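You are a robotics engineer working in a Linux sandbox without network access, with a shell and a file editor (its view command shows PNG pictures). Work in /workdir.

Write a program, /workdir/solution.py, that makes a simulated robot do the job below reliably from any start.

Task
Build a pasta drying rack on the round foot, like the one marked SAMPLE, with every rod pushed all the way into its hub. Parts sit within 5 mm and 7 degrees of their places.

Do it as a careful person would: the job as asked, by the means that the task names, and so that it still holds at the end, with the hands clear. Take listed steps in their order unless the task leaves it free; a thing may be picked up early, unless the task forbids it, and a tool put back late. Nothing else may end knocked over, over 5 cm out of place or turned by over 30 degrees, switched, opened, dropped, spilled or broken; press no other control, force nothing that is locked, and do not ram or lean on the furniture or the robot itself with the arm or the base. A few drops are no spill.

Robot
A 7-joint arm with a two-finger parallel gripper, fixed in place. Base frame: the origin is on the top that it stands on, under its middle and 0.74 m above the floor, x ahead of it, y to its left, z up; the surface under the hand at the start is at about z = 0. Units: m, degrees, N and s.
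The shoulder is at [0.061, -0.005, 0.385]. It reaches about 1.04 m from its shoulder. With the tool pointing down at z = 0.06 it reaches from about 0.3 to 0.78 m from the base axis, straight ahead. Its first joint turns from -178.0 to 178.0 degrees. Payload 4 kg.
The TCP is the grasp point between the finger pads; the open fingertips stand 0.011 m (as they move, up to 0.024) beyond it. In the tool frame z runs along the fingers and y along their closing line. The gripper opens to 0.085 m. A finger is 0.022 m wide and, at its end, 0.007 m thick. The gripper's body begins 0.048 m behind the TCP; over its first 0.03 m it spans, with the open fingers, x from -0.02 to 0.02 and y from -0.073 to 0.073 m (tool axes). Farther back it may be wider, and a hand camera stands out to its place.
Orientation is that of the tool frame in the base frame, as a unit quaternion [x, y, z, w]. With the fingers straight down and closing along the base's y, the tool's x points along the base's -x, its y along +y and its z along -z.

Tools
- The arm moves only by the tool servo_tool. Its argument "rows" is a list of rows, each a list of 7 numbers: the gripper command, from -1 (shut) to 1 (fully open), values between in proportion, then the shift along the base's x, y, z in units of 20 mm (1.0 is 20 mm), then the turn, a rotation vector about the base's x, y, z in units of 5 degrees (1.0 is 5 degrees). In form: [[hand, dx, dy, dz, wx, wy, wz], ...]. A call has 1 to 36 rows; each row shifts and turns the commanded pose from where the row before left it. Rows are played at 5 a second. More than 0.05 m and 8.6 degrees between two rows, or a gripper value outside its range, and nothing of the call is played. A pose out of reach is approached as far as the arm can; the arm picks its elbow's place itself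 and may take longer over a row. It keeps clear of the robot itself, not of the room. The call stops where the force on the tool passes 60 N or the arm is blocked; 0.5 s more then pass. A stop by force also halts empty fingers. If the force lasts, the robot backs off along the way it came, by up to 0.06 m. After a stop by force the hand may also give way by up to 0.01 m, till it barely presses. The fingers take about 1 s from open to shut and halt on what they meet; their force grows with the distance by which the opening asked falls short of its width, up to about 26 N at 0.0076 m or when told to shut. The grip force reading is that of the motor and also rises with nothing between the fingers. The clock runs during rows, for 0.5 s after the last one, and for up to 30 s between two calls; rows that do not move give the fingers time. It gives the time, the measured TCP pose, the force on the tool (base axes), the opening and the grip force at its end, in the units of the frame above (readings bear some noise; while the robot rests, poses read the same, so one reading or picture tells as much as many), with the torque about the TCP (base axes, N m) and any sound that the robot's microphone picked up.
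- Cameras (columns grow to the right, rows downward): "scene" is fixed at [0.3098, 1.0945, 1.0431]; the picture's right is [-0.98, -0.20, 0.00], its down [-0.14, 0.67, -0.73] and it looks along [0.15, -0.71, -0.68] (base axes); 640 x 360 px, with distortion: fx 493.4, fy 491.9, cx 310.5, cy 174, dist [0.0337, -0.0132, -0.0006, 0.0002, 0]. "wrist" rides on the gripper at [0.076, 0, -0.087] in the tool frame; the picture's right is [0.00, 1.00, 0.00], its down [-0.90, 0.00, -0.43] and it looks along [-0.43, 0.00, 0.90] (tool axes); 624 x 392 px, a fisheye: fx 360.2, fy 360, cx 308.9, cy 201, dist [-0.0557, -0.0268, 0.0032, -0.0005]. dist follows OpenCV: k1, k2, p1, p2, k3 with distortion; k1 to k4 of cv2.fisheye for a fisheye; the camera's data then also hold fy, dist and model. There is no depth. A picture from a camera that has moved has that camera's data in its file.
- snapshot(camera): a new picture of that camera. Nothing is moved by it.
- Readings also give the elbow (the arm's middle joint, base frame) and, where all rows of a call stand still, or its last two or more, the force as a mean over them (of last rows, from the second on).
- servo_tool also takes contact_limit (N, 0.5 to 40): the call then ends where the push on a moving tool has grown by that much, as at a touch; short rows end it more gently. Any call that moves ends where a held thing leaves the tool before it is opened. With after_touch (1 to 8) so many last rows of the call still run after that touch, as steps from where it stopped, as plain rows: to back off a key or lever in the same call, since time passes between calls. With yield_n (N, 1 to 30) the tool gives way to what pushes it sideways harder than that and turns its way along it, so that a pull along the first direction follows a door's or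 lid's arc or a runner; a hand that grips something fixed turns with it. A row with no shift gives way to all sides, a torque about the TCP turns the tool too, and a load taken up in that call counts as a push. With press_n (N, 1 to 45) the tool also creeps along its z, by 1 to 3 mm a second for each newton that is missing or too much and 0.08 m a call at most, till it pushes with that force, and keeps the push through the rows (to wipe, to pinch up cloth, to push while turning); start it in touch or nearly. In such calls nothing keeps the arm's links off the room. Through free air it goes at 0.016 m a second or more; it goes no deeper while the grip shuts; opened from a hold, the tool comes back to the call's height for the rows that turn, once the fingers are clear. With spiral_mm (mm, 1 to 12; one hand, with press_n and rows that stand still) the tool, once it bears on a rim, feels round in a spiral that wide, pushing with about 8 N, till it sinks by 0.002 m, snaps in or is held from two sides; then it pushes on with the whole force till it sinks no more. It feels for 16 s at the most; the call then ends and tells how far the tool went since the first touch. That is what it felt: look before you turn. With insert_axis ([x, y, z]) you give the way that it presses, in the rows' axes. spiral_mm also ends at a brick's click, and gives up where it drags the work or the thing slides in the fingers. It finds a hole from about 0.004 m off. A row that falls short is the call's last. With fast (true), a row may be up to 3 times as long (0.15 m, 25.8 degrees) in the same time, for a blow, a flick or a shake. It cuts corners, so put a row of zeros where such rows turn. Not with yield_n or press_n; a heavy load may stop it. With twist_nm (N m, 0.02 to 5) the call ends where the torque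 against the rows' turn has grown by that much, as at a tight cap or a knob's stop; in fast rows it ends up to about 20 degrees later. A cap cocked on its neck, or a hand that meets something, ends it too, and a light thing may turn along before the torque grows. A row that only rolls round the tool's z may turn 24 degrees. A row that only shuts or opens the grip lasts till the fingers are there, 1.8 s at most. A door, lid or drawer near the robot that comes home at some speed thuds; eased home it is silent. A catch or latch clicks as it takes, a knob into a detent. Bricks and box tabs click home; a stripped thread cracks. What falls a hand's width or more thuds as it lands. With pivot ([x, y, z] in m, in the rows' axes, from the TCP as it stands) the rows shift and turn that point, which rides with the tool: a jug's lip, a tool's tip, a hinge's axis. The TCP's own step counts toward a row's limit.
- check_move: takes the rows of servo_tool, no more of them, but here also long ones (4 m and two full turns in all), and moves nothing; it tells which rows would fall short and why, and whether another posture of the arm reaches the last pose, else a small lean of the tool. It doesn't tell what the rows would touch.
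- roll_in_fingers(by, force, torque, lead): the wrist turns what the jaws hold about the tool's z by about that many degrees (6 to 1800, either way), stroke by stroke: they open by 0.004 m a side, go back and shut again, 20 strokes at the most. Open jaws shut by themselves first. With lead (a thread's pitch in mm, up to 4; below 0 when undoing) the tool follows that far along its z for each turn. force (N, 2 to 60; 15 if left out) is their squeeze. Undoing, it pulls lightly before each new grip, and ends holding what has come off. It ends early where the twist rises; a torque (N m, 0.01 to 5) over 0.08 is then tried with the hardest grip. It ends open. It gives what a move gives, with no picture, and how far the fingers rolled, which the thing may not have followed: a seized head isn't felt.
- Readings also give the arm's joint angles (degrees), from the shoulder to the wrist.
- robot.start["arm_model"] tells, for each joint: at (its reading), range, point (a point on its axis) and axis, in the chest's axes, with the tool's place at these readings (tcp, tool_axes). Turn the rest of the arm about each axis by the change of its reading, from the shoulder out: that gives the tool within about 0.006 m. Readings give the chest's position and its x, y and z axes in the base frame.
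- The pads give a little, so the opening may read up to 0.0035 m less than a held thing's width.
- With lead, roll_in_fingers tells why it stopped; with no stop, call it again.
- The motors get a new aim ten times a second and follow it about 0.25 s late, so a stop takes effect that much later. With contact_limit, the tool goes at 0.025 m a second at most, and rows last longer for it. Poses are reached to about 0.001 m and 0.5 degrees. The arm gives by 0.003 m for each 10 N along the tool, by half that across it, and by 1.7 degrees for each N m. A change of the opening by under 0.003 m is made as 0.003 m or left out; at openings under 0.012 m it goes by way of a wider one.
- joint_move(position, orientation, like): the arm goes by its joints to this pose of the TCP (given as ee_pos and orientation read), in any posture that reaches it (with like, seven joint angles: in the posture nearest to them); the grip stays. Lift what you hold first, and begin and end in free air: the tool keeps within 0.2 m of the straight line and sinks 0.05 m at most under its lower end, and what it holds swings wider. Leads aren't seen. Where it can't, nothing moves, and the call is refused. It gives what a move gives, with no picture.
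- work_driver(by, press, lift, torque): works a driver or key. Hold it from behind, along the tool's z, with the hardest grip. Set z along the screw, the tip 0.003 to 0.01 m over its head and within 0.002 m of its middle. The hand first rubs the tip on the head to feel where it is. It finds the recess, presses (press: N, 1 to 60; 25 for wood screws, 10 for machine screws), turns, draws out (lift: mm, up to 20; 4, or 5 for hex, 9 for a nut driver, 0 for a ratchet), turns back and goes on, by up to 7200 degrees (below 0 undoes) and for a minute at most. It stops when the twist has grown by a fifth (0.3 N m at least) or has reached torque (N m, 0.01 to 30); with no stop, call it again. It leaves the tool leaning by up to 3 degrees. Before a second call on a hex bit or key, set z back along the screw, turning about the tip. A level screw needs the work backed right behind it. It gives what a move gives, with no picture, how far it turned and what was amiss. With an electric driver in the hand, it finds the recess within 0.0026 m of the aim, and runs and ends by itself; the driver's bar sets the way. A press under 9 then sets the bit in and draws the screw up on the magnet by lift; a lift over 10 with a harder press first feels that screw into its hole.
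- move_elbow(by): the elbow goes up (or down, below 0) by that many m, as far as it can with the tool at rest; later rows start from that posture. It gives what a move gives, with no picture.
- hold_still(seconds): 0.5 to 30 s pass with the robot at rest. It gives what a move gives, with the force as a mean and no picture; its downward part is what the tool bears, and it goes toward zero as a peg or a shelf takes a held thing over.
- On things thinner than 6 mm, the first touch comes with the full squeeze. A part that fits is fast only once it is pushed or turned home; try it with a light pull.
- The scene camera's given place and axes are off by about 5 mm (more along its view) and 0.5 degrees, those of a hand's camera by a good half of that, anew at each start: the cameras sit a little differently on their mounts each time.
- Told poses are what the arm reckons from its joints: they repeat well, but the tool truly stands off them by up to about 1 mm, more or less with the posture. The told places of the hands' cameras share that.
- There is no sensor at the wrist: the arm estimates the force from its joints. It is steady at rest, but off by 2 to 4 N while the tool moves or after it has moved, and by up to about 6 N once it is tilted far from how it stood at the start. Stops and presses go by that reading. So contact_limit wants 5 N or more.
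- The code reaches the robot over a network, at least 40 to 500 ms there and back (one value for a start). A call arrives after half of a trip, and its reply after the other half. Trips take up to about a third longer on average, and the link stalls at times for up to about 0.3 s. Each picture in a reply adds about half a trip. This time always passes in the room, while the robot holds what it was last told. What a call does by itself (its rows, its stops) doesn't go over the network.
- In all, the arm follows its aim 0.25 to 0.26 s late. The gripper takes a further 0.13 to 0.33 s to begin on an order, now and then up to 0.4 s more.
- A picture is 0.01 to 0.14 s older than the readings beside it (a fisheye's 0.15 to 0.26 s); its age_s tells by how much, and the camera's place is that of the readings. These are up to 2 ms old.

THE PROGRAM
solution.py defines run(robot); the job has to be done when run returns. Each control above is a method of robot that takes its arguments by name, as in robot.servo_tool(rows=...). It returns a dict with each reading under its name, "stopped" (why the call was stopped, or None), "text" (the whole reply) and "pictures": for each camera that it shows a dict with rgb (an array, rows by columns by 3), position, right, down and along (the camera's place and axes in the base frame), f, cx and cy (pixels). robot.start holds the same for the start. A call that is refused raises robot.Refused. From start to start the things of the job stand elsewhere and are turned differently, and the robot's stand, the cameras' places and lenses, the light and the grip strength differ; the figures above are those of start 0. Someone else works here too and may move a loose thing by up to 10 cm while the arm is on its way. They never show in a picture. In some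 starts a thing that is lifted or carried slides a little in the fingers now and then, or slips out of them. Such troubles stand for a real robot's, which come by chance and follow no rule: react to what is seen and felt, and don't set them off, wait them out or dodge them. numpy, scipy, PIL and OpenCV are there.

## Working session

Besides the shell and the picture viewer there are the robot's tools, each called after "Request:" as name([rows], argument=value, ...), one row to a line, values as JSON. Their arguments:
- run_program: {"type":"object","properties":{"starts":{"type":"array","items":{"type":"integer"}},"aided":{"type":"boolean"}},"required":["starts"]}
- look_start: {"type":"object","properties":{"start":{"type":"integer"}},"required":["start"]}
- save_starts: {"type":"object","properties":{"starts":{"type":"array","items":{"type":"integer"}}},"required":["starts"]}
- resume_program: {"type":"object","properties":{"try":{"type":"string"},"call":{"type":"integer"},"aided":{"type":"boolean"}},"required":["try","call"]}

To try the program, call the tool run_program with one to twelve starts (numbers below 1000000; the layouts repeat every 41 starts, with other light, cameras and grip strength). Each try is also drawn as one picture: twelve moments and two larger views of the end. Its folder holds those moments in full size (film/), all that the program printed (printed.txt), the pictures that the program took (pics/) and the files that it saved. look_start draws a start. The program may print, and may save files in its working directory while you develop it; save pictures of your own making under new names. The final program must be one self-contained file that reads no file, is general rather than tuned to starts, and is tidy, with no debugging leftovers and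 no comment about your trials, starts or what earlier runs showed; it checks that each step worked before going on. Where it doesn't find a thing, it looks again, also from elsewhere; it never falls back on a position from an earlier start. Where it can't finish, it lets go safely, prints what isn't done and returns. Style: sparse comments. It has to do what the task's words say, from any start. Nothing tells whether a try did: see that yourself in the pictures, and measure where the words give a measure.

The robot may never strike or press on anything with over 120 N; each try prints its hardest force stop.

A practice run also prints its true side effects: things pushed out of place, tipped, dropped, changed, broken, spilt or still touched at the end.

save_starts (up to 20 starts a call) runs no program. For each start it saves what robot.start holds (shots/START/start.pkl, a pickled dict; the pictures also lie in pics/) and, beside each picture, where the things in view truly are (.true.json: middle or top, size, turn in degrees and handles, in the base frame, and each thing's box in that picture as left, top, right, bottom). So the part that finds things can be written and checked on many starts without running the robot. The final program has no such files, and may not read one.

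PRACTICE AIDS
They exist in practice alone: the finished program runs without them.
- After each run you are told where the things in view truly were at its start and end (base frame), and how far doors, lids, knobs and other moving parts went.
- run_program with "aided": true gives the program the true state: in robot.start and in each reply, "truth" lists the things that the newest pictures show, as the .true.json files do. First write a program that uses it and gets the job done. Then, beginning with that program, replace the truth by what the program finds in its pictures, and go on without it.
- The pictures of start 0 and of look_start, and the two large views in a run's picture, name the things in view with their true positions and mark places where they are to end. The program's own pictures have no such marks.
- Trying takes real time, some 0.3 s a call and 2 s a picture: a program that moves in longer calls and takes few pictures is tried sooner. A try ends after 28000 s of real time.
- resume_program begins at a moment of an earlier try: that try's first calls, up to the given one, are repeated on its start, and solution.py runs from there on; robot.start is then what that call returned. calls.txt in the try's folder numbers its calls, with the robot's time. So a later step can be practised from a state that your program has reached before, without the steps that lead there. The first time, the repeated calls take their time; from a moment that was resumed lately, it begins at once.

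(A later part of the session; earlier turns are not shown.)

View /workdir/pics/a.png

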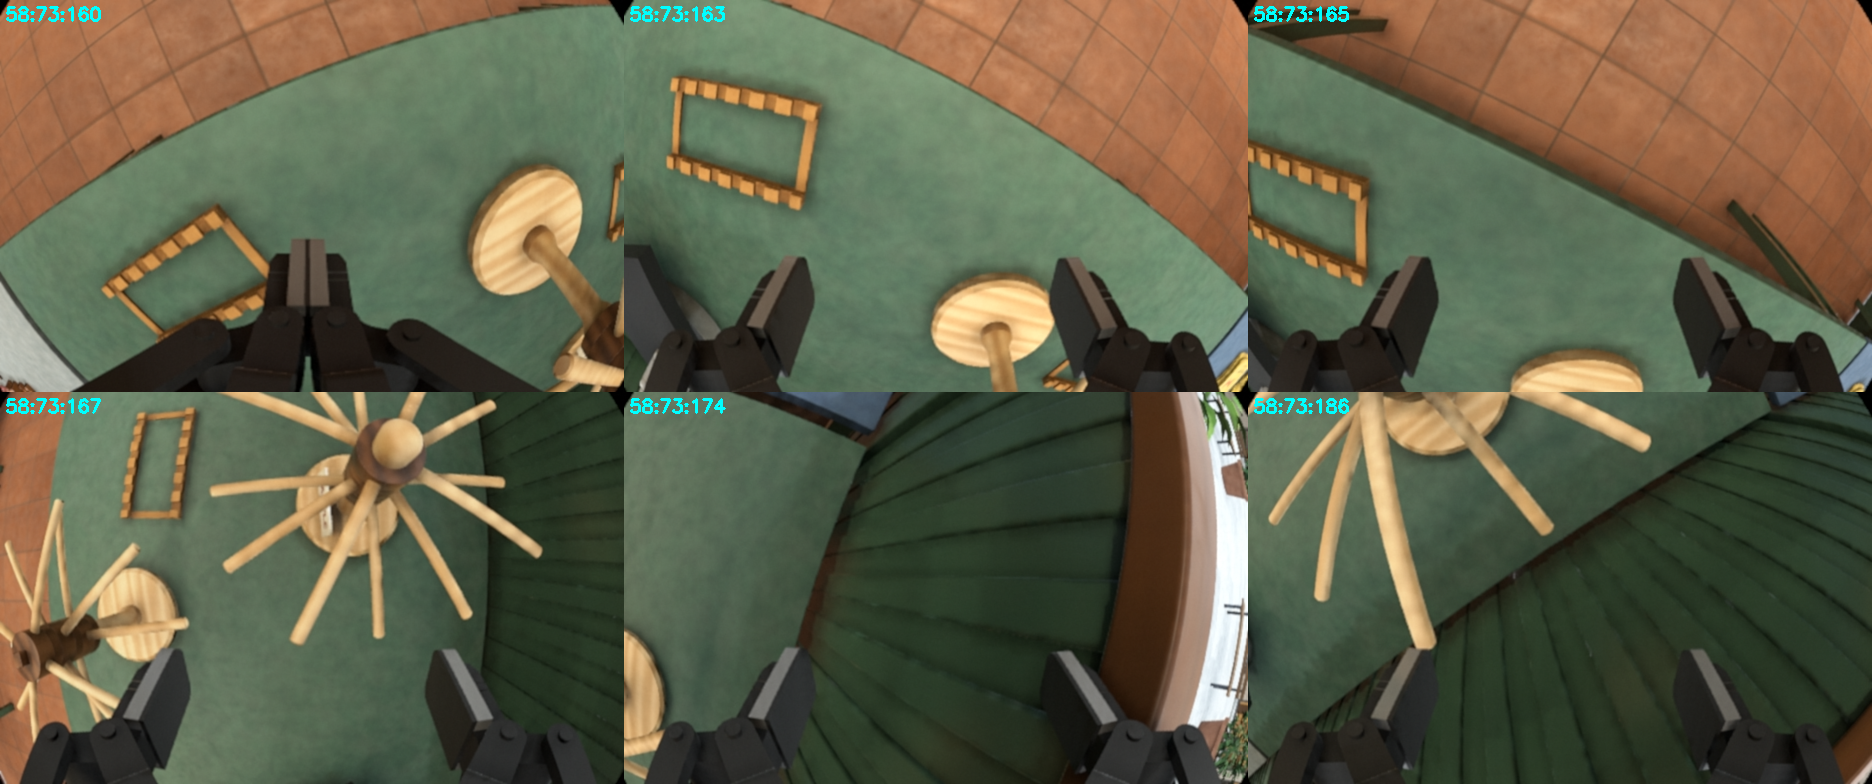

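```bash
cd /workdir && ls && wc -l src/* && cat src/p5_job.py | sed -n 1,330p
```

```text
dev
mont.py
peek.py
peek2.py
pics
runs
shots
solution.py
src
src_v1
src_v2
src_v3
src_v4
src_v5
src_v6
start0
zoom.py
  135 src/p1_base.py
   77 src/p2_cam.py
  149 src/p2b_find.py
  244 src/p2c_fit.py
  310 src/p3_kin.py
   87 src/p4_arm.py
  928 src/p5_job.py
 1930 total


# ---------------------------------------------------------------- the job

class Job:
    def __init__(self, robot):
        self.robot, self.arm = robot, Arm(robot)
        self.mount = np.zeros(6)
        self.maps, self.middle = [], azimuth(self.arm.p)
        self.fixed, self.loose, self.lost, self.stack, self.spokes = [], [], [], [], {}
        self.slots, self.pushed, self.unseen = [], [], set()
        self.held, self.span, self.slid = None, 0., False
        self.setbacks, self.bumps, self.rng = 0, 0, np.random.default_rng(0)
        eye, axes = lens_frame(robot.start['pictures']['wrist'])
        self.lens = (eye - self.arm.p) @ self.arm.R, axes @ self.arm.R

    # ------------------------------------------------------------ moving and looking

    def parts(self):
        return self.fixed + self.loose + self.stack + list(self.spokes.values())

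    def room(self, without=(), extra=()):
        extra = list(extra) + [self.home(key) for key in self.unseen]
        bars, drums = obstacles(part for part in self.parts() + extra if part not in without)
        behind_the_robot = [[*(SHOULDER - 2.17 * toward(self.middle + turn))[:2], 2., 0., 2.] for turn in (-25, 25)]
        return Room(bars, drums + behind_the_robot)

    def clutter(self, without):
        """What is on the table, without the table itself."""
        room = Room(*obstacles(part for part in self.parts() if part is not without))
        room.drums = room.drums[1:]
        return room

    def hand(self):
        return hand_balls(self.arm.width, self.held.balls()) if self.held else hand_balls(self.arm.opening)

    def carried(self):
        return self.held.carried_to(self.arm.p, self.arm.R)

    def variety(self, count):
        """Small random costs that make a repeated attempt choose differently."""
        return 0.7 * self.setbacks * self.rng.random(count)

    def check_hold(self):
        if self.held and self.arm.width < self.span - 0.004:
            self.lost.append(self.carried())
            self.held = None
            raise Trouble(f'the {self.lost[-1].kind} slipped out of the fingers')

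    def go(self, pose):
        for _ in range(3):
            if self.arm.wound_up() and not self.held:
                aloft = cartesian(np.array([[azimuth(self.arm.p), 0.4, 0.55, 0, 0, 0]]))[0]
                self.arm.follow(self.room().route(self.arm.pose, aloft, self.hand()))
                if self.arm.p[2] > 0.5:
                    self.arm.unwind()
            arrived = self.arm.follow(self.room().route(self.arm.pose, pose, self.hand()))
            self.check_hold()
            if arrived:
                return
            if self.arm.reading['stopped']:
                self.bumps += 1
                raise Trouble('the arm ran into something')
        raise Trouble('the arm did not get where it should')

    def go_to_best(self, poses, cost, excuse):
        """Goes to the cheapest of the poses to which a way is found; returns its index."""
        for i in np.argsort(cost)[:4]:
            if np.isfinite(cost[i]):
                with contextlib.suppress(NoWay):
                    self.go(poses[i])
                    return i
        raise NoWay(excuse)

    def line(self, pose, step=0.02, rest=0, **options):
        arrived = self.arm.line(pose, step, rest, **options)
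        self.check_hold()
        return arrived

    def trace(self, poses):
        self.arm.play(np.array(poses), rest=2)
        self.check_hold()

    def look(self):
        # A picture is older than its readings, so the hand has to be at rest beforehand.
        time.sleep(0.5)
        reply = self.robot.snapshot(camera='wrist')
        picture, self.arm.width = reply['pictures']['wrist'], reply.get('grip_width', self.arm.width)
        self.check_hold()
        eye, axes = lens_frame(picture)
        R = Rot.from_matrix(axes.T @ self.lens[1]).as_matrix()
        return View(picture, eye - R @ self.lens[0], R, self.arm.width, self.mount)

    def look_at(self, point, distance, turns=(0, -45, 45)):
        """A view of the point from that far behind it, with the hand turned by about one of the turns."""
        self.arm.opening = 0.085
        angles = grid(azimuth(point) + np.array(turns), range(-30, 51, 10), range(-30, 31, 10))
        poses = backed(poses_at(point, angles), distance)
        cost = self.room().cost(poses, self.hand()) + 2 * lean_cost(poses) + np.abs(wrap(angles[:, 0] - angles[0, 0])) / 90
        try:
            self.go_to_best(poses, cost + self.variety(len(cost)) / 2, 'found no place to look from')
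        except NoWay:
            if distance > 0.45:
                raise
            return self.look_at(point, distance + 0.06, turns)
        return self.look()

    def look_twice(self, point, distance):
        return [self.look_at(point, distance, turns) for turns in ((50, 80, 25), (-50, -80, -25))]

    def overlook(self, direction, pitch):
        self.arm.opening = 0.085
        self.go(cartesian(np.array([[min(direction, 88), 0.35 + 0.005 * pitch, 0.47, 0, pitch, 0]]))[0])
        return self.look()

    def without_known(self, views):
        """The views with all known things left out, but for the foot, on which a part may lie."""
        bars, drums = obstacles(part for part in self.parts() if part.kind != 'foot')
        for view in views:
            view.hide(bars + [[x, y, low, x, y, high, r] for x, y, r, low, high in drums if r < 0.1])
        return views

    # ------------------------------------------------------------ finding the parts

    def of_kind(self, kind):
        return [part for part in self.loose if part.kind == kind]

    def taken(self, but=None):
        spots = [(part.p, RADIUS[part.kind]) for part in self.loose + self.stack[:1] if part is not but and part.upright]
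        for part in self.fixed:
            if part.kind == 'sample':
                spots.append((part.p, 0.1))
            else:
                spots += [(part.p + part.R @ [x, 0, z], 0.04) for x, z in grid([-0.06, 0, 0.06], [-0.04, 0.04])]
        return spots

    def survey(self):
        self.arm.opening = 0.085
        self.arm.line(moved(self.arm.pose, (0.46 - self.arm.p[2]) * UP), 0.04)
        start = azimuth(np.array(self.robot.start['ee_pos'])) + 7 * self.setbacks
        self.maps = [self.overlook(start + turn, 23) for turn in (0, 32, -32)]
        cradles = find_cradles(self.maps)
        self.middle = azimuth(sum(score ** 4 * unit(spot - SHOULDER) for score, spot, _ in cradles) + SHOULDER)
        for more in (((-85, 10), (-55, 20), (-25, 40), (25, 40), (55, 20)),
                     ((70, 30), (35, 15), (0, 35), (-35, 15), (-70, 30), (-75, 0), (-105, 15))):
            self.maps += [self.overlook(self.middle + turn, pitch) for turn, pitch in more]
            cradles, (score, spot) = find_cradles(self.maps), find_sample(self.maps)
            if score > 0.45 * 0.96 ** self.setbacks and min(found[0] for found in cradles) > 0.55 * 0.85 ** self.setbacks:
                break
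        else:
            raise Trouble('the sample and the two cradles of rods were not all found')
        self.middle = np.mean([azimuth(found[1]) for found in cradles])
        self.fixed = [Part('sample', spot)] + [Part.lying('cradle', spot, angle) for _, spot, angle in cradles]
        self.loose = [Part('rod', cradle.p + slot * SLOT_GAP * cradle.R[:, 0], cradle.R, cradled=True)
                      for cradle in self.fixed[1:] for slot in np.arange(-2.5, 3)]
        for kind in dict.fromkeys(sorted(ORDER, key=RADIUS.get, reverse=True)):
            found = find_standing(kind, self.maps, ORDER.count(kind), self.taken())
            self.loose += [Part(kind, spot) for score, spot in found if score > 0.3]

    def refresh(self, part, views, radius=0.13):
        """Updates a standing part from the views; tells whether it was found."""
        quality, found = fit_standing(part.kind, views, part.p)
        if quality < 0.7:
            for score, spot in find_standing(part.kind, views, 2, self.taken(part), (part.p, radius)):
                if score > 0.2:
                    quality, found = max((quality, found), fit_standing(part.kind, views, spot), key=lambda f: f[0])
        if quality > 0.55:
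            part.p, part.R = found.p, found.R
        return quality > 0.55

    def refresh_lying(self, part, view):
        starts = [(0, 0, 0)] + [(x, 0, z) for x, z in grid([0, -0.005, 0.005], [0, -0.007, 0.007])[1:]]
        axes = Part.lying(part.kind, part.p, bearing(part.axis)).R
        quality, found = measure(part, [view], [0.005, 0, 0.005], [0, 3, 0], axes, part.middle, starts)
        if quality > 0.55:
            part.p, part.R = found.p, found.R
        return quality > 0.55

    def inspect(self, part):
        """Looks at a standing part from near, then from farther off and from other sides."""
        for distance, turns in ((0.12, (0, -45, 45)), (0.24, (60, -60, 0)), (0.3, (-60, 0, 60))):
            if self.refresh(part, [self.look_at(part.point(HEIGHT[part.kind]), distance, turns)], distance + 0.02):
                return True
        return False

    def identify(self, kind, spot):
        """Looks for a part near the spot, however it lies, and adds it to the loose ones."""
        spot = at(spot, 0)
        for needed, distance in ((0.42, 0.24), (0.58, 0.16)):
            quality, part = fit_fallen(kind, self.without_known(self.look_twice(spot + 0.02 * UP, distance)), spot)
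            if quality < needed:
                return None
            spot = at(part.middle, 0)
        if part.upright:
            part = Part(kind, at(part.p, part.p[2] * (part.p[2] > 0.006)))
        self.loose.append(part)
        return part

    def seek(self, kind, near=None):
        """Finds one more part of the kind: near where it was last, else anywhere on the table."""
        def places():
            if near is not None:
                yield near
            self.maps = [self.overlook(self.middle + turn + 4 * self.setbacks, pitch)
                         for turn, pitch in ((-60, 20), (-40, 40), (-25, 10), (0, 40), (10, 10), (30, 40), (50, 15))]
            if kind != 'rod':
                yield from [spot for score, spot in find_standing(kind, self.maps, 1, self.taken()) if score > 0.4]
            yield from [spot for spot in stray_wood(kind, self.without_known(self.maps))
                        if (spot - SHOULDER) @ toward(self.middle) > 0.03][:4]
            yield from [part.p for part in self.stack[:1] + self.fixed[1:]]

        for spot in places():
            part = self.identify(kind, spot)
            if part:
                return part
        raise Trouble(f'a {kind} was not found')

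    def loss(self, part, excuse):
        """Notes that a part has to be looked for again."""
        self.loose.remove(part)
        self.lost.append(part)
        return Trouble(excuse)

    def confirm(self, part):
        if self.inspect(part):
            return part
        self.loose.remove(part)
        return self.seek(part.kind, part.p)

    def take_stock(self):
        """Surveys the table, measures the camera's mounting on the foot, then makes sure of each standing part."""
        self.survey()
        foot = self.confirm(self.of_kind('foot')[0]) if self.of_kind('foot') else self.seek('foot')
        views = [self.look_at(foot.point(0.03), distance, (turn, turn / 2)) for turn, distance in
                 ((90, 0.21), (90, 0.09), (0, 0.09), (-90, 0.09), (-90, 0.21), (0, 0.21))]
        quality, self.mount = fit_mount(views, foot)
        if quality < 0.6:
            self.mount = np.zeros(6)
            raise Trouble('the pictures of the foot do not agree')
        self.refresh(foot, views)
        for view in self.maps:
            view.remount(self.mount)
        for part in sorted(self.loose, key=lambda part: azimuth(part.p)):
            if part.upright and part is not foot:
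                self.confirm(part)
        for kind in ORDER:
            while len(self.of_kind(kind)) < ORDER.count(kind):
                self.seek(kind)

    # ------------------------------------------------------------ picking up and setting down

    def pick_costs(self, part, angles, extra=()):
        poses, balls = grasps(part, angles), hand_balls(gape(grip_width(part)))
        room = self.room([part], extra)
        cost = np.maximum(room.cost(backed(poses, 0.035), balls), room.cost(backed(poses, HOVER + 0.02), balls))
        cost += self.room([part] + self.loose + self.fixed[1:], extra).cost(moved(poses, 0.03 * UP), balls) / 4
        if not (part.upright or part.cradled):
            cost += 300 * np.maximum(0.004 - self.clutter(part).hand_gaps(poses, balls), 0)
        return cost + 2 * posture(poses)[2] ** 8 + lean_cost(poses)

    def feel(self, view):
        """Measures how the part sits in the fingers; tells whether it could."""
        part, pads = self.held.carried_to(view.p, view.R), view.p + 0.014 * view.R[:, 2]
        starts = [(0, 0, 0), (0, 0, 0.005), (0.005, 0, 0), (-0.005, 0, 0), (0.01, 0, 0.002), (-0.01, 0, 0.002),
                  (0, 0, 0.002, 0, 6), (0, 0, 0.002, 0, -6), (0, 0, 0.002, 0, 14), (0, 0, 0.002, 0, -14)]
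        quality, found = measure(part, [view], [0.006, 0.0005, 0.005], [0.3, 6, 0.5], view.R, pads, starts)
        end = ROD_HALF * (part.kind == 'rod')
        mm, degrees = {'post': (4, 2.6), 'rod': (3 + self.setbacks,) * 2}.get(part.kind, (2, 2.6))
        if np.linalg.norm(found.point(end) - part.point(end)) < mm / 1000 and found.axis @ part.axis > np.cos(np.radians(degrees)):
            found = measure(part, [view], [0.003, 0.0005, 0], [0.3, 0.3 if end else 1, 0.5], view.R, pads)[1]
        else:
            self.slid = True
        if end:
            found = Part('rod', found.point(end_shift(found, [view], found.axis)), found.R)
        if quality > 0.55:
            self.held = found.seen_from(view.p, view.R)
        return quality > 0.55

    def pick(self, part, costs):
        """Shuts the fingers on a part with the grasp that suits costs(angles)."""
        arm, width = self.arm, grip_width(part)
        for _ in range(5):
            angles = grasp_angles(part)
            cost = self.pick_costs(part, angles) + costs(angles) + self.variety(len(angles))
            poses, arm.opening = grasps(part, angles), min(gape(width) + 0.02, 0.085)
            aimed = poses[self.go_to_best(backed(poses, HOVER), cost, f'the {part.kind} is out of reach')]
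            view = self.look()
            if not (self.refresh(part, [view]) or self.inspect(part) if part.upright else self.refresh_lying(part, view)):
                raise self.loss(part, f'a {part.kind} is not where it was')
            poses = grasps(part, grasp_angles(part))
            pose = poses[np.abs(wrap(poses[:, 3:] - aimed[3:])).sum(1).argmin()]
            if flat(pose - aimed) < 0.012 and abs(wrap(pose[3] - aimed[3])) < 12 and flat(arm.p - view.p) < 0.002:
                break
        else:
            raise self.loss(part, f'the {part.kind} does not stay in one place')
        arm.opening = gape(width)
        self.line(backed(pose, 0.028), 0.015, rest=2)
        self.line(pose, 0.004, rest=1, contact_limit=8)
        if np.linalg.norm(arm.p - pose[:3]) > 0.003:
            excuse = f'the fingers met something at the {part.kind}'
            raise Trouble(excuse) if part.cradled else self.loss(part, excuse)
        if abs(arm.grip(0) - width) > 0.0025:
            raise self.loss(part, f'the fingers missed the {part.kind}')
        self.loose.remove(part)
        self.held, self.span, self.slid = in_hand(part, arm.pose, arm.p, arm.R), width, False
        if part.cradled:
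            self.slots.append(part)

    def lift(self):
        self.line(moved(self.arm.pose, 0.015 * UP), 0.006)
        way = unit(UP - 0.7 * self.arm.R[:, 2])
        self.line(moved(self.arm.pose, 0.06 * way), 0.02, rest=1)
        self.feel(self.look())

    def let_go(self):
        """Opens the fingers and draws them back; returns the part where it was left."""
        arm = self.arm
        part, self.held = self.carried(), None
        arm.grip(self.span + 0.014)
        self.line(backed(arm.pose, 0.03), 0.01)
        arm.opening = min(gape(self.span) + 0.02, 0.085)
        self.line(backed(arm.pose, HOVER - 0.03), rest=2)
        return part

    def place_costs(self, part, angles, ways, extra=()):
        """For each grasp, the least cost of putting the part down at one of the poses ways(held)."""
        room, known, costs = self.room([part], extra), {}, []
        for pose in grasps(part, angles):
            held = in_hand(part, pose, pose[:3], frames(pose))
            pitch, tilt = resting_pitch(held)
```

```bash
cd /workdir && sed -n 330,660p src/p5_job.py
```

```text
            pitch, tilt = resting_pitch(held)
            key = round(pitch), tilt
            if key not in known:
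                known[key] = self.seat_costs(ways(held), room, grip_width(part)).min() + tilt / 8
            costs.append(known[key])
        return np.array(costs)

    def retake_cost(self, part):
        """How hard it will be to take a part from where it rests, with a grasp that can stand it up."""
        angles = grasp_angles(part)
        if part.kind != 'rod':
            angles = angles[frames(poses_at(part.p, angles))[..., 2] @ part.axis < -0.45]
        return self.pick_costs(part, angles).min(initial=AWKWARD)

    @staticmethod
    def seat_costs(poses, room, width):
        way = moved(poses, 0.03 * UP), moved(poses, 0.06 * UP), backed(poses, HOVER)
        return np.max([room.cost(p, hand_balls(gape(width))) for p in way], 0) + 2 * posture(poses)[2] ** 8

    def free_spots(self, part, margin):
        """Places on the table, nearest first, where the part would have room."""
        spots = table_spots(0.015)
        reach, size = flat(spots - SHOULDER), ROD_HALF if part.kind in ('rod', 'post') else RADIUS[part.kind]
        spots = spots[(reach > 0.27) & (reach < 0.66) & (np.abs(azimuth(spots) - self.middle) < 65) & (azimuth(spots) < 80)]
        spots = spots[self.clutter(part).gaps(np.c_[spots + 0.02 * UP, np.full(len(spots), size)]) > margin]
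        ring = spots[:, None] + (size + 0.02) * toward(np.arange(0, 360, 30.))
        on_table = (share_of(self.maps, 'table', ring) > 0.3) | (flat(ring - part.p) < size + 0.05)
        spots = spots[on_table.mean(1) > 0.8]
        return spots[np.argsort(flat(spots - part.p))]

    def parking(self, part):
        """A choice of open places on the table, in easy reach and away from the rack and the sample."""
        racks = np.array([other.p for other in self.fixed[:1] + self.stack + self.of_kind('foot') if other is not part])
        chosen = []
        for margin, apart in ((0.08, 0.32), (0.05, 0.29), (0.03, 0.26), (0.02, 0.22), (0.01, 0)):
            spots = self.free_spots(part, margin)
            for spot in sorted(spots, key=lambda spot: abs(flat(spot - SHOULDER) - EASY_REACH)):
                if flat(spot - racks).min() > apart and all(flat(spot - other) > 0.08 for other in chosen):
                    chosen.append(spot)
            if len(chosen) > 12 * (margin > 0.02):
                return chosen[:20]
        raise Trouble(f'found no room for the {part.kind} on the table')

    def lower(self, ways):
        """Puts the held part down at the best of the poses ways(held); returns its index and the part."""
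        poses = ways(self.held)
        cost = self.seat_costs(poses, self.room(), self.span) + np.abs(poses[:, 3] - self.arm.pose[3]) / 400
        for i in np.flatnonzero(np.isfinite(cost)):
            cost[i] += flat(poses[i] - self.arm.pose) + self.retake_cost(self.held.carried_to(poses[i, :3], frames(poses[i])))
        i = self.go_to_best(moved(poses, 0.06 * UP), cost + self.variety(len(cost)), f'found no way to set the {self.held.kind} down')
        self.feel(self.look())
        pose = ways(self.held)[i]
        self.line(moved(pose, 0.012 * UP), 0.015)
        self.line(moved(pose, -0.001 * UP), 0.002, rest=1, contact_limit=8)
        return i, self.let_go()

    def set_down(self, spots):
        _, part = self.lower(functools.partial(table_poses, spots))
        spot = at(part.middle, 0)
        if not part.upright:
            self.loose.append(Part.resting(part.kind, spot, bearing(part.axis), 90))
            return self.loose[-1]
        part = Part.standing(part.kind, spot, part.yaw)
        self.loose.append(part)
        return part if self.refresh(part, [self.look()], 0.02) else self.confirm(part)

    def slot_poses(self, held):
        """Six poses for each empty slot of the cradles that lay the held rod into it."""
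        return np.vstack([placings(held, slot.p + 0.001 * UP, grid(bearing(slot.axis) + [0, 180], [level_pitch(held)], [-10, 0, 10]))
                          for slot in self.slots])

    def put_away(self):
        """Lays a held rod back into a cradle, where it can be gripped well, and anything else on the table."""
        if self.held.kind == 'rod' and self.slots and abs((self.held.p - 0.016 * UP) @ self.held.axis) < 0.031:
            with contextlib.suppress(NoWay):
                self.loose.append(self.slots.pop(self.lower(self.slot_poses)[0] // 6))
                return self.loose[-1]
        return self.set_down(self.parking(self.carried()))

    def shift(self, part, spots):
        """Takes a part to one of the spots on the table, and stands it up there if it can."""
        self.pick(part, lambda angles: self.place_costs(part, angles, functools.partial(table_poses, spots)))
        self.lift()
        return self.set_down(spots)

    # ------------------------------------------------------------ making room

    @staticmethod
    def rack_plan(foot):
        """The parts of the finished rack: the stack from the post up, and the rods from the bottom up."""
        stack, rods = [foot], []
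        for kind in ORDER[1:]:
            stack.append(seat_on(stack[-1], kind))
            if kind == 'hub':
                rods += [spoke(stack[-1], hole) for hole in range(4)]
        return stack[1:], rods

    def site_cost(self, foot):
        """How hard the rack is to build on the foot: the worst of its holes."""
        stack, rods = self.rack_plan(foot)
        room = self.room(self.loose + self.stack)
        if room.gaps(np.vstack([Part('rod', rod.point(-0.04), rod.R).balls() for rod in rods])).min() < 0.01:
            return np.inf
        angles = grid([-15, 0, 15], [-30, -15, 0, 15, 30])
        stretch = 50 * max(abs(flat(foot.p - SHOULDER) - EASY_REACH) - 0.06, 0)
        return stretch + max((entry_costs(rod, angles, room) + (angles[:, 0] / 15) ** 2).min() for rod in rods)

    def better_site(self, foot):
        here = self.site_cost(foot)
        spots = self.free_spots(foot, 0.02)[:240] if here > 2.5 else []
        costs = [self.site_cost(Part('foot', spot, foot.R)) + 5 * flat(spot - foot.p) for spot in spots]
        return spots[np.argmin(costs)] if min(costs, default=np.inf) < here - 0.5 else None

    def place_foot(self):
        """Squares the foot's peg with the fingers, and moves the foot if the rack cannot be built where it stands."""
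        foot = (self.of_kind('foot') or [self.seek('foot')])[0]
        for last in (False, False, True):
            self.pick(foot, lambda angles: 0)
            quality, foot = measure(self.let_go(), [self.look()], [0.003, 0.003, 0], [0, 0, 0])
            foot = Part.standing('foot', at(foot.p, 0), foot.yaw)
            self.loose.append(foot)
            if quality < 0.55:
                raise Trouble('the foot is not where it was')
            spot = None if last else self.better_site(foot)
            if spot is None:
                break
            foot = self.shift(foot, [spot])
        self.stack = [self.loose.pop()]

    def clear_site(self):
        """Moves hubs and the knob away if the rack's rods will be in the way of taking them."""
        foot = self.stack[0]
        stack, rods = self.rack_plan(foot)
        hubs = sorted(self.of_kind('hub'), key=lambda hub: flat(hub.p - foot.p))
        for part, level in zip(hubs[1:] + self.of_kind('knob'), (1, 2, 3)):
            built = stack[:1 + level] + rods[:4 * level]

            def cost_at(spot):
                there = Part(part.kind, spot, part.R)
                angles = grasp_angles(there)
                self.loose[self.loose.index(part)] = there
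                cost = self.pick_costs(there, angles, built) + self.seat_choice(there, angles, stack[1 + level], built)
                self.loose[self.loose.index(there)] = part
                return cost.min()

            if flat(part.p - foot.p) < 0.18 or cost_at(part.p) > 4:
                spots = self.free_spots(part, 0.04)
                spots = spots[flat(spots - foot.p) > 0.27][:60:2]
                if len(spots):
                    self.shift(part, [min(spots, key=lambda spot: cost_at(spot) + 5 * flat(spot - part.p))])

    # ------------------------------------------------------------ stacking

    def seat_choice(self, part, angles, seat, extra=()):
        headings = seat.yaw + PEG_TURN.get(part.kind, 0) + np.arange(4) * 90
        slanted = np.abs(angles[:, 1]) > (23 if part.kind == 'knob' else 31)
        return self.place_costs(part, angles, functools.partial(set_poses, seat.p, headings), extra) + AWKWARD * slanted

    def refresh_top(self, views):
        """Measures the top of the stack again; tells whether it is about where it was."""
        top = self.stack[-1]
        quality, found = measure(top, views, [0.005, 0.005, 0], [0, 0, 0], starts=NEARBY)
        if quality < (0.58 if top.kind == 'hub' else 0.45):
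            return False
        self.rack_moved(found.p)
        return True

    def rack_moved(self, top_place, turn=0.):
        pivot, R = self.stack[-1].p, spin(UP * turn)
        for part in self.stack + list(self.spokes.values()):
            part.p, part.R = top_place + R @ (part.p - pivot), R @ part.R

    def sight(self, pose):
        """Measures the held part and the top of the stack in one picture."""
        self.go(pose)
        view = self.look()
        if not self.feel(view):
            raise Trouble(f'the {self.held.kind} is not seen properly in the fingers')
        if not self.refresh_top([view]):
            raise Trouble('the rack is not where it was')

    def fetch(self, part, costs):
        """Picks a part up and lifts it; one that is awkward to take is first moved to a better place."""
        angles = grasp_angles(part)
        if (self.pick_costs(part, angles) + costs(part, angles)).min() > AWKWARD:
            part = self.shift(part, self.parking(part))
        self.pick(part, lambda angles: costs(part, angles))
        self.lift()

    def add_part(self, kind):
        arm, below = self.arm, self.stack[-1]
        part = min(self.of_kind(kind) or [self.seek(kind)], key=lambda part: flat(part.p - below.p))
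        for _ in range(3):
            if not part.upright:
                part = self.shift(part, self.parking(part))
        if not part.upright:
            raise Trouble(f'the {kind} could not be stood up')
        self.fetch(part, lambda part, angles: self.seat_choice(part, angles, seat_on(below, kind)))
        seat = seat_on(below, kind)
        headings = seat.yaw + PEG_TURN.get(kind, 0) + np.arange(4) * 90
        poses = placings(self.held, seat.p, grid(headings, [level_pitch(self.held)], [0]))
        cost = self.seat_costs(poses, self.room(), self.span)
        if np.isinf(cost.min()):
            raise Trouble(f'the {kind} sits badly in the fingers')
        pose = poses[cost.argmin()]
        sights = np.array([moved(pose, 0.045 * UP - back * toward(pose[3])) for back in (0.05, 0.04, 0.025)])
        for offset in ((0, 0), (0, 0), (0.0025, 0), (-0.0025, 0), (0, 0.0025), (0, -0.0025)):
            self.sight(sights[np.argmin(posture(sights)[2].clip(0.85))])
            if self.find_socket(seat_on(below, kind).p + spin(UP * pose[3])[:, :2] @ offset, pose[3]):
                break
        else:
            raise Trouble(f'the {kind} did not go onto its peg')
        self.straighten()
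        part = self.let_go()
        if not self.find_seated(part):
            self.lost.append(part)
        if self.stack[-1] is below:
            raise Trouble(f'the {kind} does not sit on its peg')

    def find_socket(self, point, heading):
        """Tries the held part lightly on the peg at several turns and places, and pushes it home once it sinks."""
        arm, heights = self.arm, {}
        ring = 0.0013 * toward(np.arange(0, 360, 60))

        def trials():
            yield from ((turn, 0, 0) for turn in (range(-44, 47, 4) if self.held.kind == 'knob' else (0, 4, -4, 8, -8)))
            for change, shifts in ((3, [UP]), (-3, [UP]), (0, ring), (3, [UP]), (-3, [UP])):
                turn, x, y = min(heights, key=heights.get)
                yield from ((turn + change, x + dx, y + dy) for dx, dy, _ in shifts)

        for turn, x, y in trials():
            pose = placings(self.held, point + [x, y, 0], [[heading + turn, level_pitch(self.held), 0]])[0]
            self.line(np.r_[pose[:2], arm.pose[2], pose[3:]], 0.015)
            self.line(moved(pose, 0.018 * UP), 0.012, rest=1)
            self.line(moved(pose, -0.002 * UP), 0.0015, rest=1, contact_limit=13)
            height = heights[turn, x, y] = arm.p[2] - pose[2]
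            if 0.002 < height < 0.0105:
                self.line(moved(pose, -0.01 * UP), 0.0015, rest=1, contact_limit=32)
                self.feel(self.look())
            if height < 0.0105 and self.carried().p[2] < point[2] + 0.01:
                return True
            self.line(np.r_[arm.pose[:2], pose[2] + 0.019, arm.pose[3:]])
        return False

    def straighten(self):
        """With the newest part still held, takes the lean out of the stack."""
        lean = at(self.stack[0].p - self.carried().p, 0)
        lean *= np.clip(flat(lean) - 0.001, 0, 0.005) / (flat(lean) + 1e-9)
        self.line(placings(self.held, self.carried().p + lean + 0.0005 * UP, [self.arm.pose[3:]])[0], 0.002, rest=1)

    def find_seated(self, part):
        """Tells whether the part is on top of the stack; one that cannot be pressed home there counts as loose."""
        seat = seat_on(self.stack[-1], part.kind)
        for press in range(3):
            starts = [(0, 0, z) for z in (0, 0.007, PEG_H)] + [(x, y, PEG_H) for x, y in grid(*[[-0.004, 0.004]] * 2)]
            quality, found = measure(seat, [self.look()], [0.002, 0.002, 0.004], [0, 0, 0], starts=starts)
            height = found.p[2] - seat.p[2]
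            if quality < (0.55 if part.kind == 'post' else 0.62):
                return False
            if height > 0.009 or press == 2 or height < 0.0025 and (press or part.kind != 'knob'):
                break
            self.press_down(found)
        if height > 0.0045:
            self.loose.append(found)
        else:
            yaw = seat.yaw + wrap(part.yaw - seat.yaw, 90) / 2 * (part.kind != 'knob')
            self.stack.append(Part.standing(part.kind, seat.p, yaw))
        return True

    def find_cocked(self, seat, views):
        """Tells whether a part hangs askew on the top peg; if so, it counts as loose."""
        starts = [(0, 0, 0.012, *tilt) for tilt in grid(*[[0, -14, 14]] * 2)]
        quality, found = measure(seat, views, [0.003, 0.003, 0.01], [12, 12, 0], starts=starts)
        if quality > 0.6:
            self.loose.append(found)
        return quality > 0.6

    def press_down(self, part):
        """Presses on a part's top with the shut fingers, and comes back."""
        arm, back = self.arm, self.arm.pose
        top = part.point(HEIGHT[part.kind] + PEG_H * (part.kind in PEG_TURN))
        poses = backed(poses_at(top, grid([back[3]], PITCHES, [0])), tip_depth(0))
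        pose = poses[np.argmin(self.seat_costs(poses, self.room(), 0.) + 4 * lean_cost(poses))]
        arm.grip(0.006)
        self.line(moved(pose, 0.03 * UP))
        self.line(moved(pose, 0.008 * UP), 0.01)
        self.line(moved(pose, -0.025 * UP), 0.0015, rest=1, contact_limit=40)
        self.line(moved(pose, 0.03 * UP), 0.01)
        arm.opening = 0.07
        self.line(back, rest=4)

    # ------------------------------------------------------------ the rods

    def take_rod(self, home):
        """Picks up a rod in a way that suits its place; a fallen one goes by way of a cradle."""
        by_pitch = entry_costs(home, grid(PITCHES, ROLLS), self.room()).reshape(len(PITCHES), -1).min(1)

        def costs(_, angles):
            return by_pitch[np.searchsorted(PITCHES, angles[:, 1])]

        def rating(rod):
            angles = grasp_angles(rod)
            cost = min((self.pick_costs(rod, angles) + costs(rod, angles)).min(), 99)
            return cost / 4 + 12 * flat(rod.p - self.stack[0].p) - 30 * (not rod.cradled and self.setbacks < 4) + 3 * self.variety(1)[0]

        rod = min(self.of_kind('rod'), key=rating)
        for _ in range(2):
            if not rod.cradled:
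                rod = self.retrieve(rod)
        self.fetch(rod, costs)

    def retrieve(self, rod):
        """Takes a fallen rod where the fingers have room, and puts it away."""
        offsets, costs = np.array([0.02, 0.01, 0., 0.04, 0.055, 0.068]), []
        for rod.off_middle in offsets:
            costs.append(self.retake_cost(rod) + (rod.off_middle > 0.03))
        rod.off_middle = offsets[np.argmin(costs + self.variety(len(costs)))]
        self.pick(rod, lambda angles: np.abs(angles[:, 1] - 7.5) / 10)
        self.lift()
        return self.put_away()

    def rod_pose(self, key, angles, out, up=0., side=0., dip=0.):
        """The pose, turned about as the angles say, that holds the rod in line with its hole and that far out."""
        home, R = self.home(key), frames(np.r_[0, 0, 0, angles])
        R = spin(np.degrees(np.cross(R @ self.held.axis, home.axis - np.radians(dip) * UP))) @ R
        return placings(Part('rod', self.held.point(NOSE)), home.point(NOSE - out) + up * UP + side * home.R[:, 0], [angles_of(R)])[0]

    def add_rod(self, key):
        hub, home = self.stack[key[0]], self.home(key)
        if not self.of_kind('rod'):
            self.seek('rod')
```

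```bash
cd /workdir && sed -n 660,930p src/p5_job.py
```

```text
            self.seek('rod')
        self.unseen.discard(key)
        self.take_rod(home)
        cost = entry_costs(home, grid([level_pitch(self.held)], ROLLS), self.room())
        if np.isinf(cost.min()):
            raise Trouble('the rod sits badly in the fingers')
        pose_at = functools.partial(self.rod_pose, key, [bearing(home.axis), level_pitch(self.held), ROLLS[cost.argmin()]])
        self.sight(pose_at(*SIGHT))
        if self.slid:
            raise Trouble('the rod slid in the fingers')
        gap = self.push_home(hub, pose_at) if self.enter_hole(hub, pose_at) else np.inf
        if gap > 0.009 and self.draw_out(hub, pose_at):
            raise Trouble('a rod did not go into its hole')
        self.line(pose_at(np.clip(gap - 0.001, -0.0005, 0.012), dip=-1.5), 0.002, rest=1)
        self.let_go()
        view = self.look()
        self.refresh_top([view])
        if -0.0008 < gap < 0.0018 and fit_spoke(self.home(key), [view])[0] > 0.5:
            self.spokes[key] = self.home(key)
        elif not self.check_spoke(key, []):
            raise Trouble('a rod did not stay in its hole')

    def enter_hole(self, hub, pose_at):
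        """Leans the rod's tip on the hole's lower rim and slides it up till the hub slips over it."""
        side = (0, 0, 0.001, -0.001)[self.setbacks % 4]
        self.line(pose_at(0.034, SIGHT[1] - 0.01))
        self.line(pose_at(0.028, -0.001, side), 0.015, rest=2)
        for approach, top in (((24, 20, 17), 3.5), ((), 6)):
            way = [(out, -1) for out in approach] + [(15, up) for up in np.arange(-1, top + 0.1, 0.5)] + [(14, top / 2), (13, 0)]
            self.trace([pose_at(out / 1000, up / 1000, side) for out, up in way])
            if self.tip_gap(hub) < 0.0165:
                return True
        return False

    def rock(self, pose_at, start, end, up, swing, dip=1.):
        """Moves the rod along its hole, rocking it up and down so that it does not bind."""
        outs = np.r_[np.linspace(start, end, 13), np.full(4, end)]
        self.trace([pose_at(out, up + swing * np.sin(np.pi / 4 * k), dip=dip) for k, out in enumerate(outs)])

    def push_home(self, hub, pose_at):
        """Pushes the rod to the end of its hole; returns the gap that is left."""
        start, end = 0.013, -0.002
        for up, swing in ROCKING:
            self.rock(pose_at, start, end, up, swing)
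            start, end, gap = 0.004, -0.003, self.tip_gap(hub)
            if gap < 0.0018:
                break
        return gap

    def draw_out(self, hub, pose_at):
        """Draws the rod out of its hole, and lifts it only if the hub has stayed behind; tells whether it has."""
        for up, swing in ROCKING[1:]:
            self.line(pose_at(0.013), 0.002)
            self.rock(pose_at, 0.013, 0.026, up, swing, 0.)
            if self.tip_gap(hub, 0.6) > 0.02:
                self.line(pose_at(0.04), 0.005)
                return self.line(pose_at(0.04, SIGHT[1] - 0.01))
        return False

    def tip_gap(self, hub, needed=0.3):
        """How far the held rod's tip is from the end of its hole, going by where the hub is seen."""
        view = self.look()
        rod = self.held.carried_to(view.p, view.R)
        axes = Part.lying('rod', rod.p, bearing(rod.axis)).R
        gap = (hub.p - rod.point(ROD_HALF)) @ axes[:, 2] - HOLE_END
        starts = [(0, 0, z) for z in sorted(np.arange(0, 0.022, 0.003) - gap, key=abs)] + [(x, 0, 0.004) for x in (-0.003, 0.003)]
        quality, found = measure(hub, [view], [0.005, 0, 0.01], [0, 0, 0], axes, starts=starts)
        return gap + (found.p - hub.p) @ axes[:, 2] if quality > needed else np.inf

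    def home(self, key):
        return spoke(self.stack[key[0]], key[1])

    def offset(self, key):
        """How far a rod in its hole has swung sideways at its outer end, and how far it stands out."""
        home = self.home(key)
        side, _, along = (self.spokes[key].point(-ROD_HALF) - home.point(-ROD_HALF)) @ home.R
        return side, -along

    def is_home(self, key):
        return key in self.spokes and self.offset(key)[1] < 0.002 + 0.0005 * self.pushed.count(key)

    def find_spoke(self, key, views):
        """Measures the rod in a hole, with more looks if anything is amiss; tells whether it is there."""
        for distance in (0, 0.16, 0.21):
            if distance:
                views = self.look_twice(at(self.home(key).p, self.stack[-1].middle[2]), distance)
                self.refresh_top(views)
            quality, rod = fit_spoke(self.home(key), views)
            self.spokes[key] = rod if quality > 0.5 else self.home(key)
            if quality > 0.5 and (distance or self.is_home(key)):
                self.unseen.discard(key)
                return True
        del self.spokes[key]
        self.unseen.add(key)
        return False

    def check_spoke(self, key, views):
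        if not self.find_spoke(key, views):
            self.lost.append(Part('rod', at(self.home(key).p, 0)))
        return key in self.spokes

    def straddle(self, key, side, travel=0.):
        """Puts the open fingers around the outer end of a rod, that far to the side of its line."""
        rod, home = self.spokes[key], self.home(key)
        end = at(home.point(0.012 - self.offset(key)[1] - ROD_HALF), rod.point(0.012 - ROD_HALF)[2]) + side * home.R[:, 0]
        poses = backed(poses_at(end, grid(bearing(home.axis) + [0, 180], range(-60, 61, 10), ROLLS)), 0.014)
        room, balls, self.arm.opening = self.room([rod]), hand_balls(0.05), 0.05
        cost = np.max([room.cost(p, balls) for p in (moved(poses, travel * (home.axis + UP)), backed(poses, 0.02), backed(poses, 0.04))], 0)
        cost += (poses[:, 5] / 20) ** 2 + lean_cost(poses) / 4
        self.line(poses[self.go_to_best(backed(poses, 0.04), cost, 'the end of a rod is out of reach')], 0.012, rest=2)

    def unstraddle(self):
        self.held = None
        self.arm.grip(0.03)
        self.line(backed(self.arm.pose, 0.04), 0.012)

    def align(self, key, overshoot):
        """Brings a rod in line by all but shutting the fingers on its outer end."""
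        self.straddle(key, -overshoot * np.sign(self.offset(key)[0]))
        self.arm.grip(0.014)
        self.unstraddle()

    def push_in(self, key):
        """Takes a rod that stands out of its hole by the outer end, lifts it level and pushes it home."""
        arm, out = self.arm, self.offset(key)[1]
        self.straddle(key, 0., out + 0.005)
        if abs(arm.grip(0) - BODY_WIDTH['rod']) > 0.0025:
            raise Trouble('the fingers missed the end of a rod')
        self.held, self.span = hanging(self.home(key), out).seen_from(arm.p, arm.R), BODY_WIDTH['rod']
        pose_at = functools.partial(self.rod_pose, key, arm.pose[3:])
        self.line(pose_at(out), 0.002)
        self.rock(pose_at, out, -0.003, 0., 0., 0.)
        self.line(pose_at(-0.001, dip=-2.), 0.002, rest=1)
        self.unstraddle()
        self.pushed.append(key)
        if not (self.check_spoke(key, []) and self.is_home(key)):
            raise Trouble('a rod did not go all the way in')

    # ------------------------------------------------------------ checking and recovering

    def find_rack(self):
        """Measures where the top of the rack is; returns the views."""
        foot, top = self.stack[0], self.stack[-1]
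        views = self.look_twice(top.point(HEIGHT[top.kind]), 0.18)
        if not self.refresh_top(views):
            places = find_standing('foot', views, 3, self.taken(foot), (foot.p, 0.13)) + [(0, top.p)]
            quality, found = max((fit_standing(top.kind, views, at(spot, top.p[2])) for _, spot in places), key=lambda f: f[0])
            if quality < 0.45:
                raise Trouble('the rack was not found again')
            self.rack_moved(found.p, wrap(found.yaw - top.yaw, 90) * (top.kind != 'knob'))
        return views

    def right_stack(self, foot):
        """Takes a stack that has stuck at a lean by its top, and brings that back over the foot."""
        top, width = self.stack[-1], grip_width(self.stack[-1])
        poses, self.arm.opening = grasps(top, grasp_angles(top)), gape(width)
        cost = self.seat_costs(poses, self.room([top]), width) + lean_cost(poses)
        pose = poses[self.go_to_best(backed(poses, HOVER), cost, 'the top of the rack is out of reach')]
        self.line(moved(pose, 0.002 * UP), 0.008, rest=1)
        self.arm.grip(0)
        self.line(moved(pose, at(foot.p - top.p, -0.001)), 0.001, rest=1)
        self.arm.grip(gape(width))
        self.line(backed(self.arm.pose, HOVER), 0.012)
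        self.rack_moved(at(foot.p, top.p[2]))

    def check_rack(self):
        """Looks whether the rack stands straight, with all its rods in."""
        views = self.find_rack()
        quality, foot = measure(self.stack[0], views, [0.008, 0.008, 0], [0, 0, 0], starts=NEARBY)
        if quality > 0.45 and flat(foot.p - self.stack[-1].p) > 0.004:
            self.right_stack(foot)
            views = self.find_rack()
        doubtful = list(self.unseen)
        for key in list(self.spokes):
            self.check_spoke(key, views)
        for key in doubtful:
            self.find_spoke(key, views)

    def on_rack(self, part):
        """Looks whether a part that was lost at the rack has stayed where it was to go."""
        level, hole = (self.pending() or [(0, None)])[0]
        if part.kind == 'rod':
            if hole is not None and np.linalg.norm(part.p - self.home((level, hole)).p) < 0.025:
                return self.find_spoke((level, hole), [])
        elif level and part.kind == ORDER[level] and hole is None and flat(part.p - self.stack[-1].p) < 0.06:
            seat = seat_on(self.stack[-1], part.kind)
            view = self.look_at(seat.point(HEIGHT[part.kind]), 0.12)
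            return self.find_seated(seat) or self.find_cocked(seat, [view] + self.look_twice(seat.middle, 0.17))
        return False

    def free_hand(self):
        arm = self.arm
        self.look()
        if self.held:
            self.put_away()
        else:
            arm.grip(min(max(gape(self.span), arm.width), 0.085))
            if self.room().check(arm.pose[None], self.hand())[0][0] < 0.02:
                self.line(backed(arm.pose, 0.05), 0.012)

    def recover(self):
        self.free_hand()
        self.lost = [part for part in self.lost if not self.on_rack(part)]
        if self.stack:
            self.check_rack()
        while self.lost:
            part = self.lost.pop()
            self.seek(part.kind, part.middle)

    def attempt(self, step):
        for self.setbacks in range(8):
            try:
                if self.setbacks:
                    self.recover()
                return step()
            except (Trouble, self.robot.Refused) as trouble:
                print(f'Setback: {trouble}.')
                if self.bumps > 2:
                    break
        raise Trouble('too many setbacks')

    def pending(self):
        """What is left to do, in order, as (level, hole); without a hole it is the level's own part."""
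        steps = [(level, hole) for level, kind in enumerate(ORDER) for hole in (None, 0, 2, 1, 3)[:5 if kind == 'hub' else 1]]
        return [(level, hole) for level, hole in steps if (level >= len(self.stack) if hole is None else not self.is_home((level, hole)))]

    def advance(self):
        for level, hole in self.pending()[:1]:
            if hole is None:
                self.add_part(ORDER[level])
            elif (level, hole) in self.spokes:
                self.push_in((level, hole))
            else:
                self.add_rod((level, hole))
                if hole == 3:
                    self.check_rack()

    def finish(self):
        self.check_rack()
        for overshoot in (0.0015, 0.003):
            askew = [key for key in self.spokes if abs(self.offset(key)[0]) > 0.004]
            if self.pending() or not askew:
                return
            for key in askew:
                with contextlib.suppress(NoWay):
                    self.align(key, overshoot)
            self.check_rack()

    def build(self):
        for step in (self.take_stock, self.place_foot, self.clear_site):
            self.attempt(step)
        for _ in range(40):
            if not self.pending():
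                self.attempt(self.finish)
            if not self.pending():
                return
            self.attempt(self.advance)


def run(robot):
    job = Job(robot)
    try:
        job.build()
    except Trouble as trouble:
        print(f'Giving up: {trouble}.')
        with contextlib.suppress(Trouble, robot.Refused):
            job.free_hand()
    left = [ORDER[level] if hole is None else f'a rod of hub {level - 1}' for level, hole in job.pending()]
    print(f'Not in place: {", ".join(left)}.' if left else 'The rack is built.')
```

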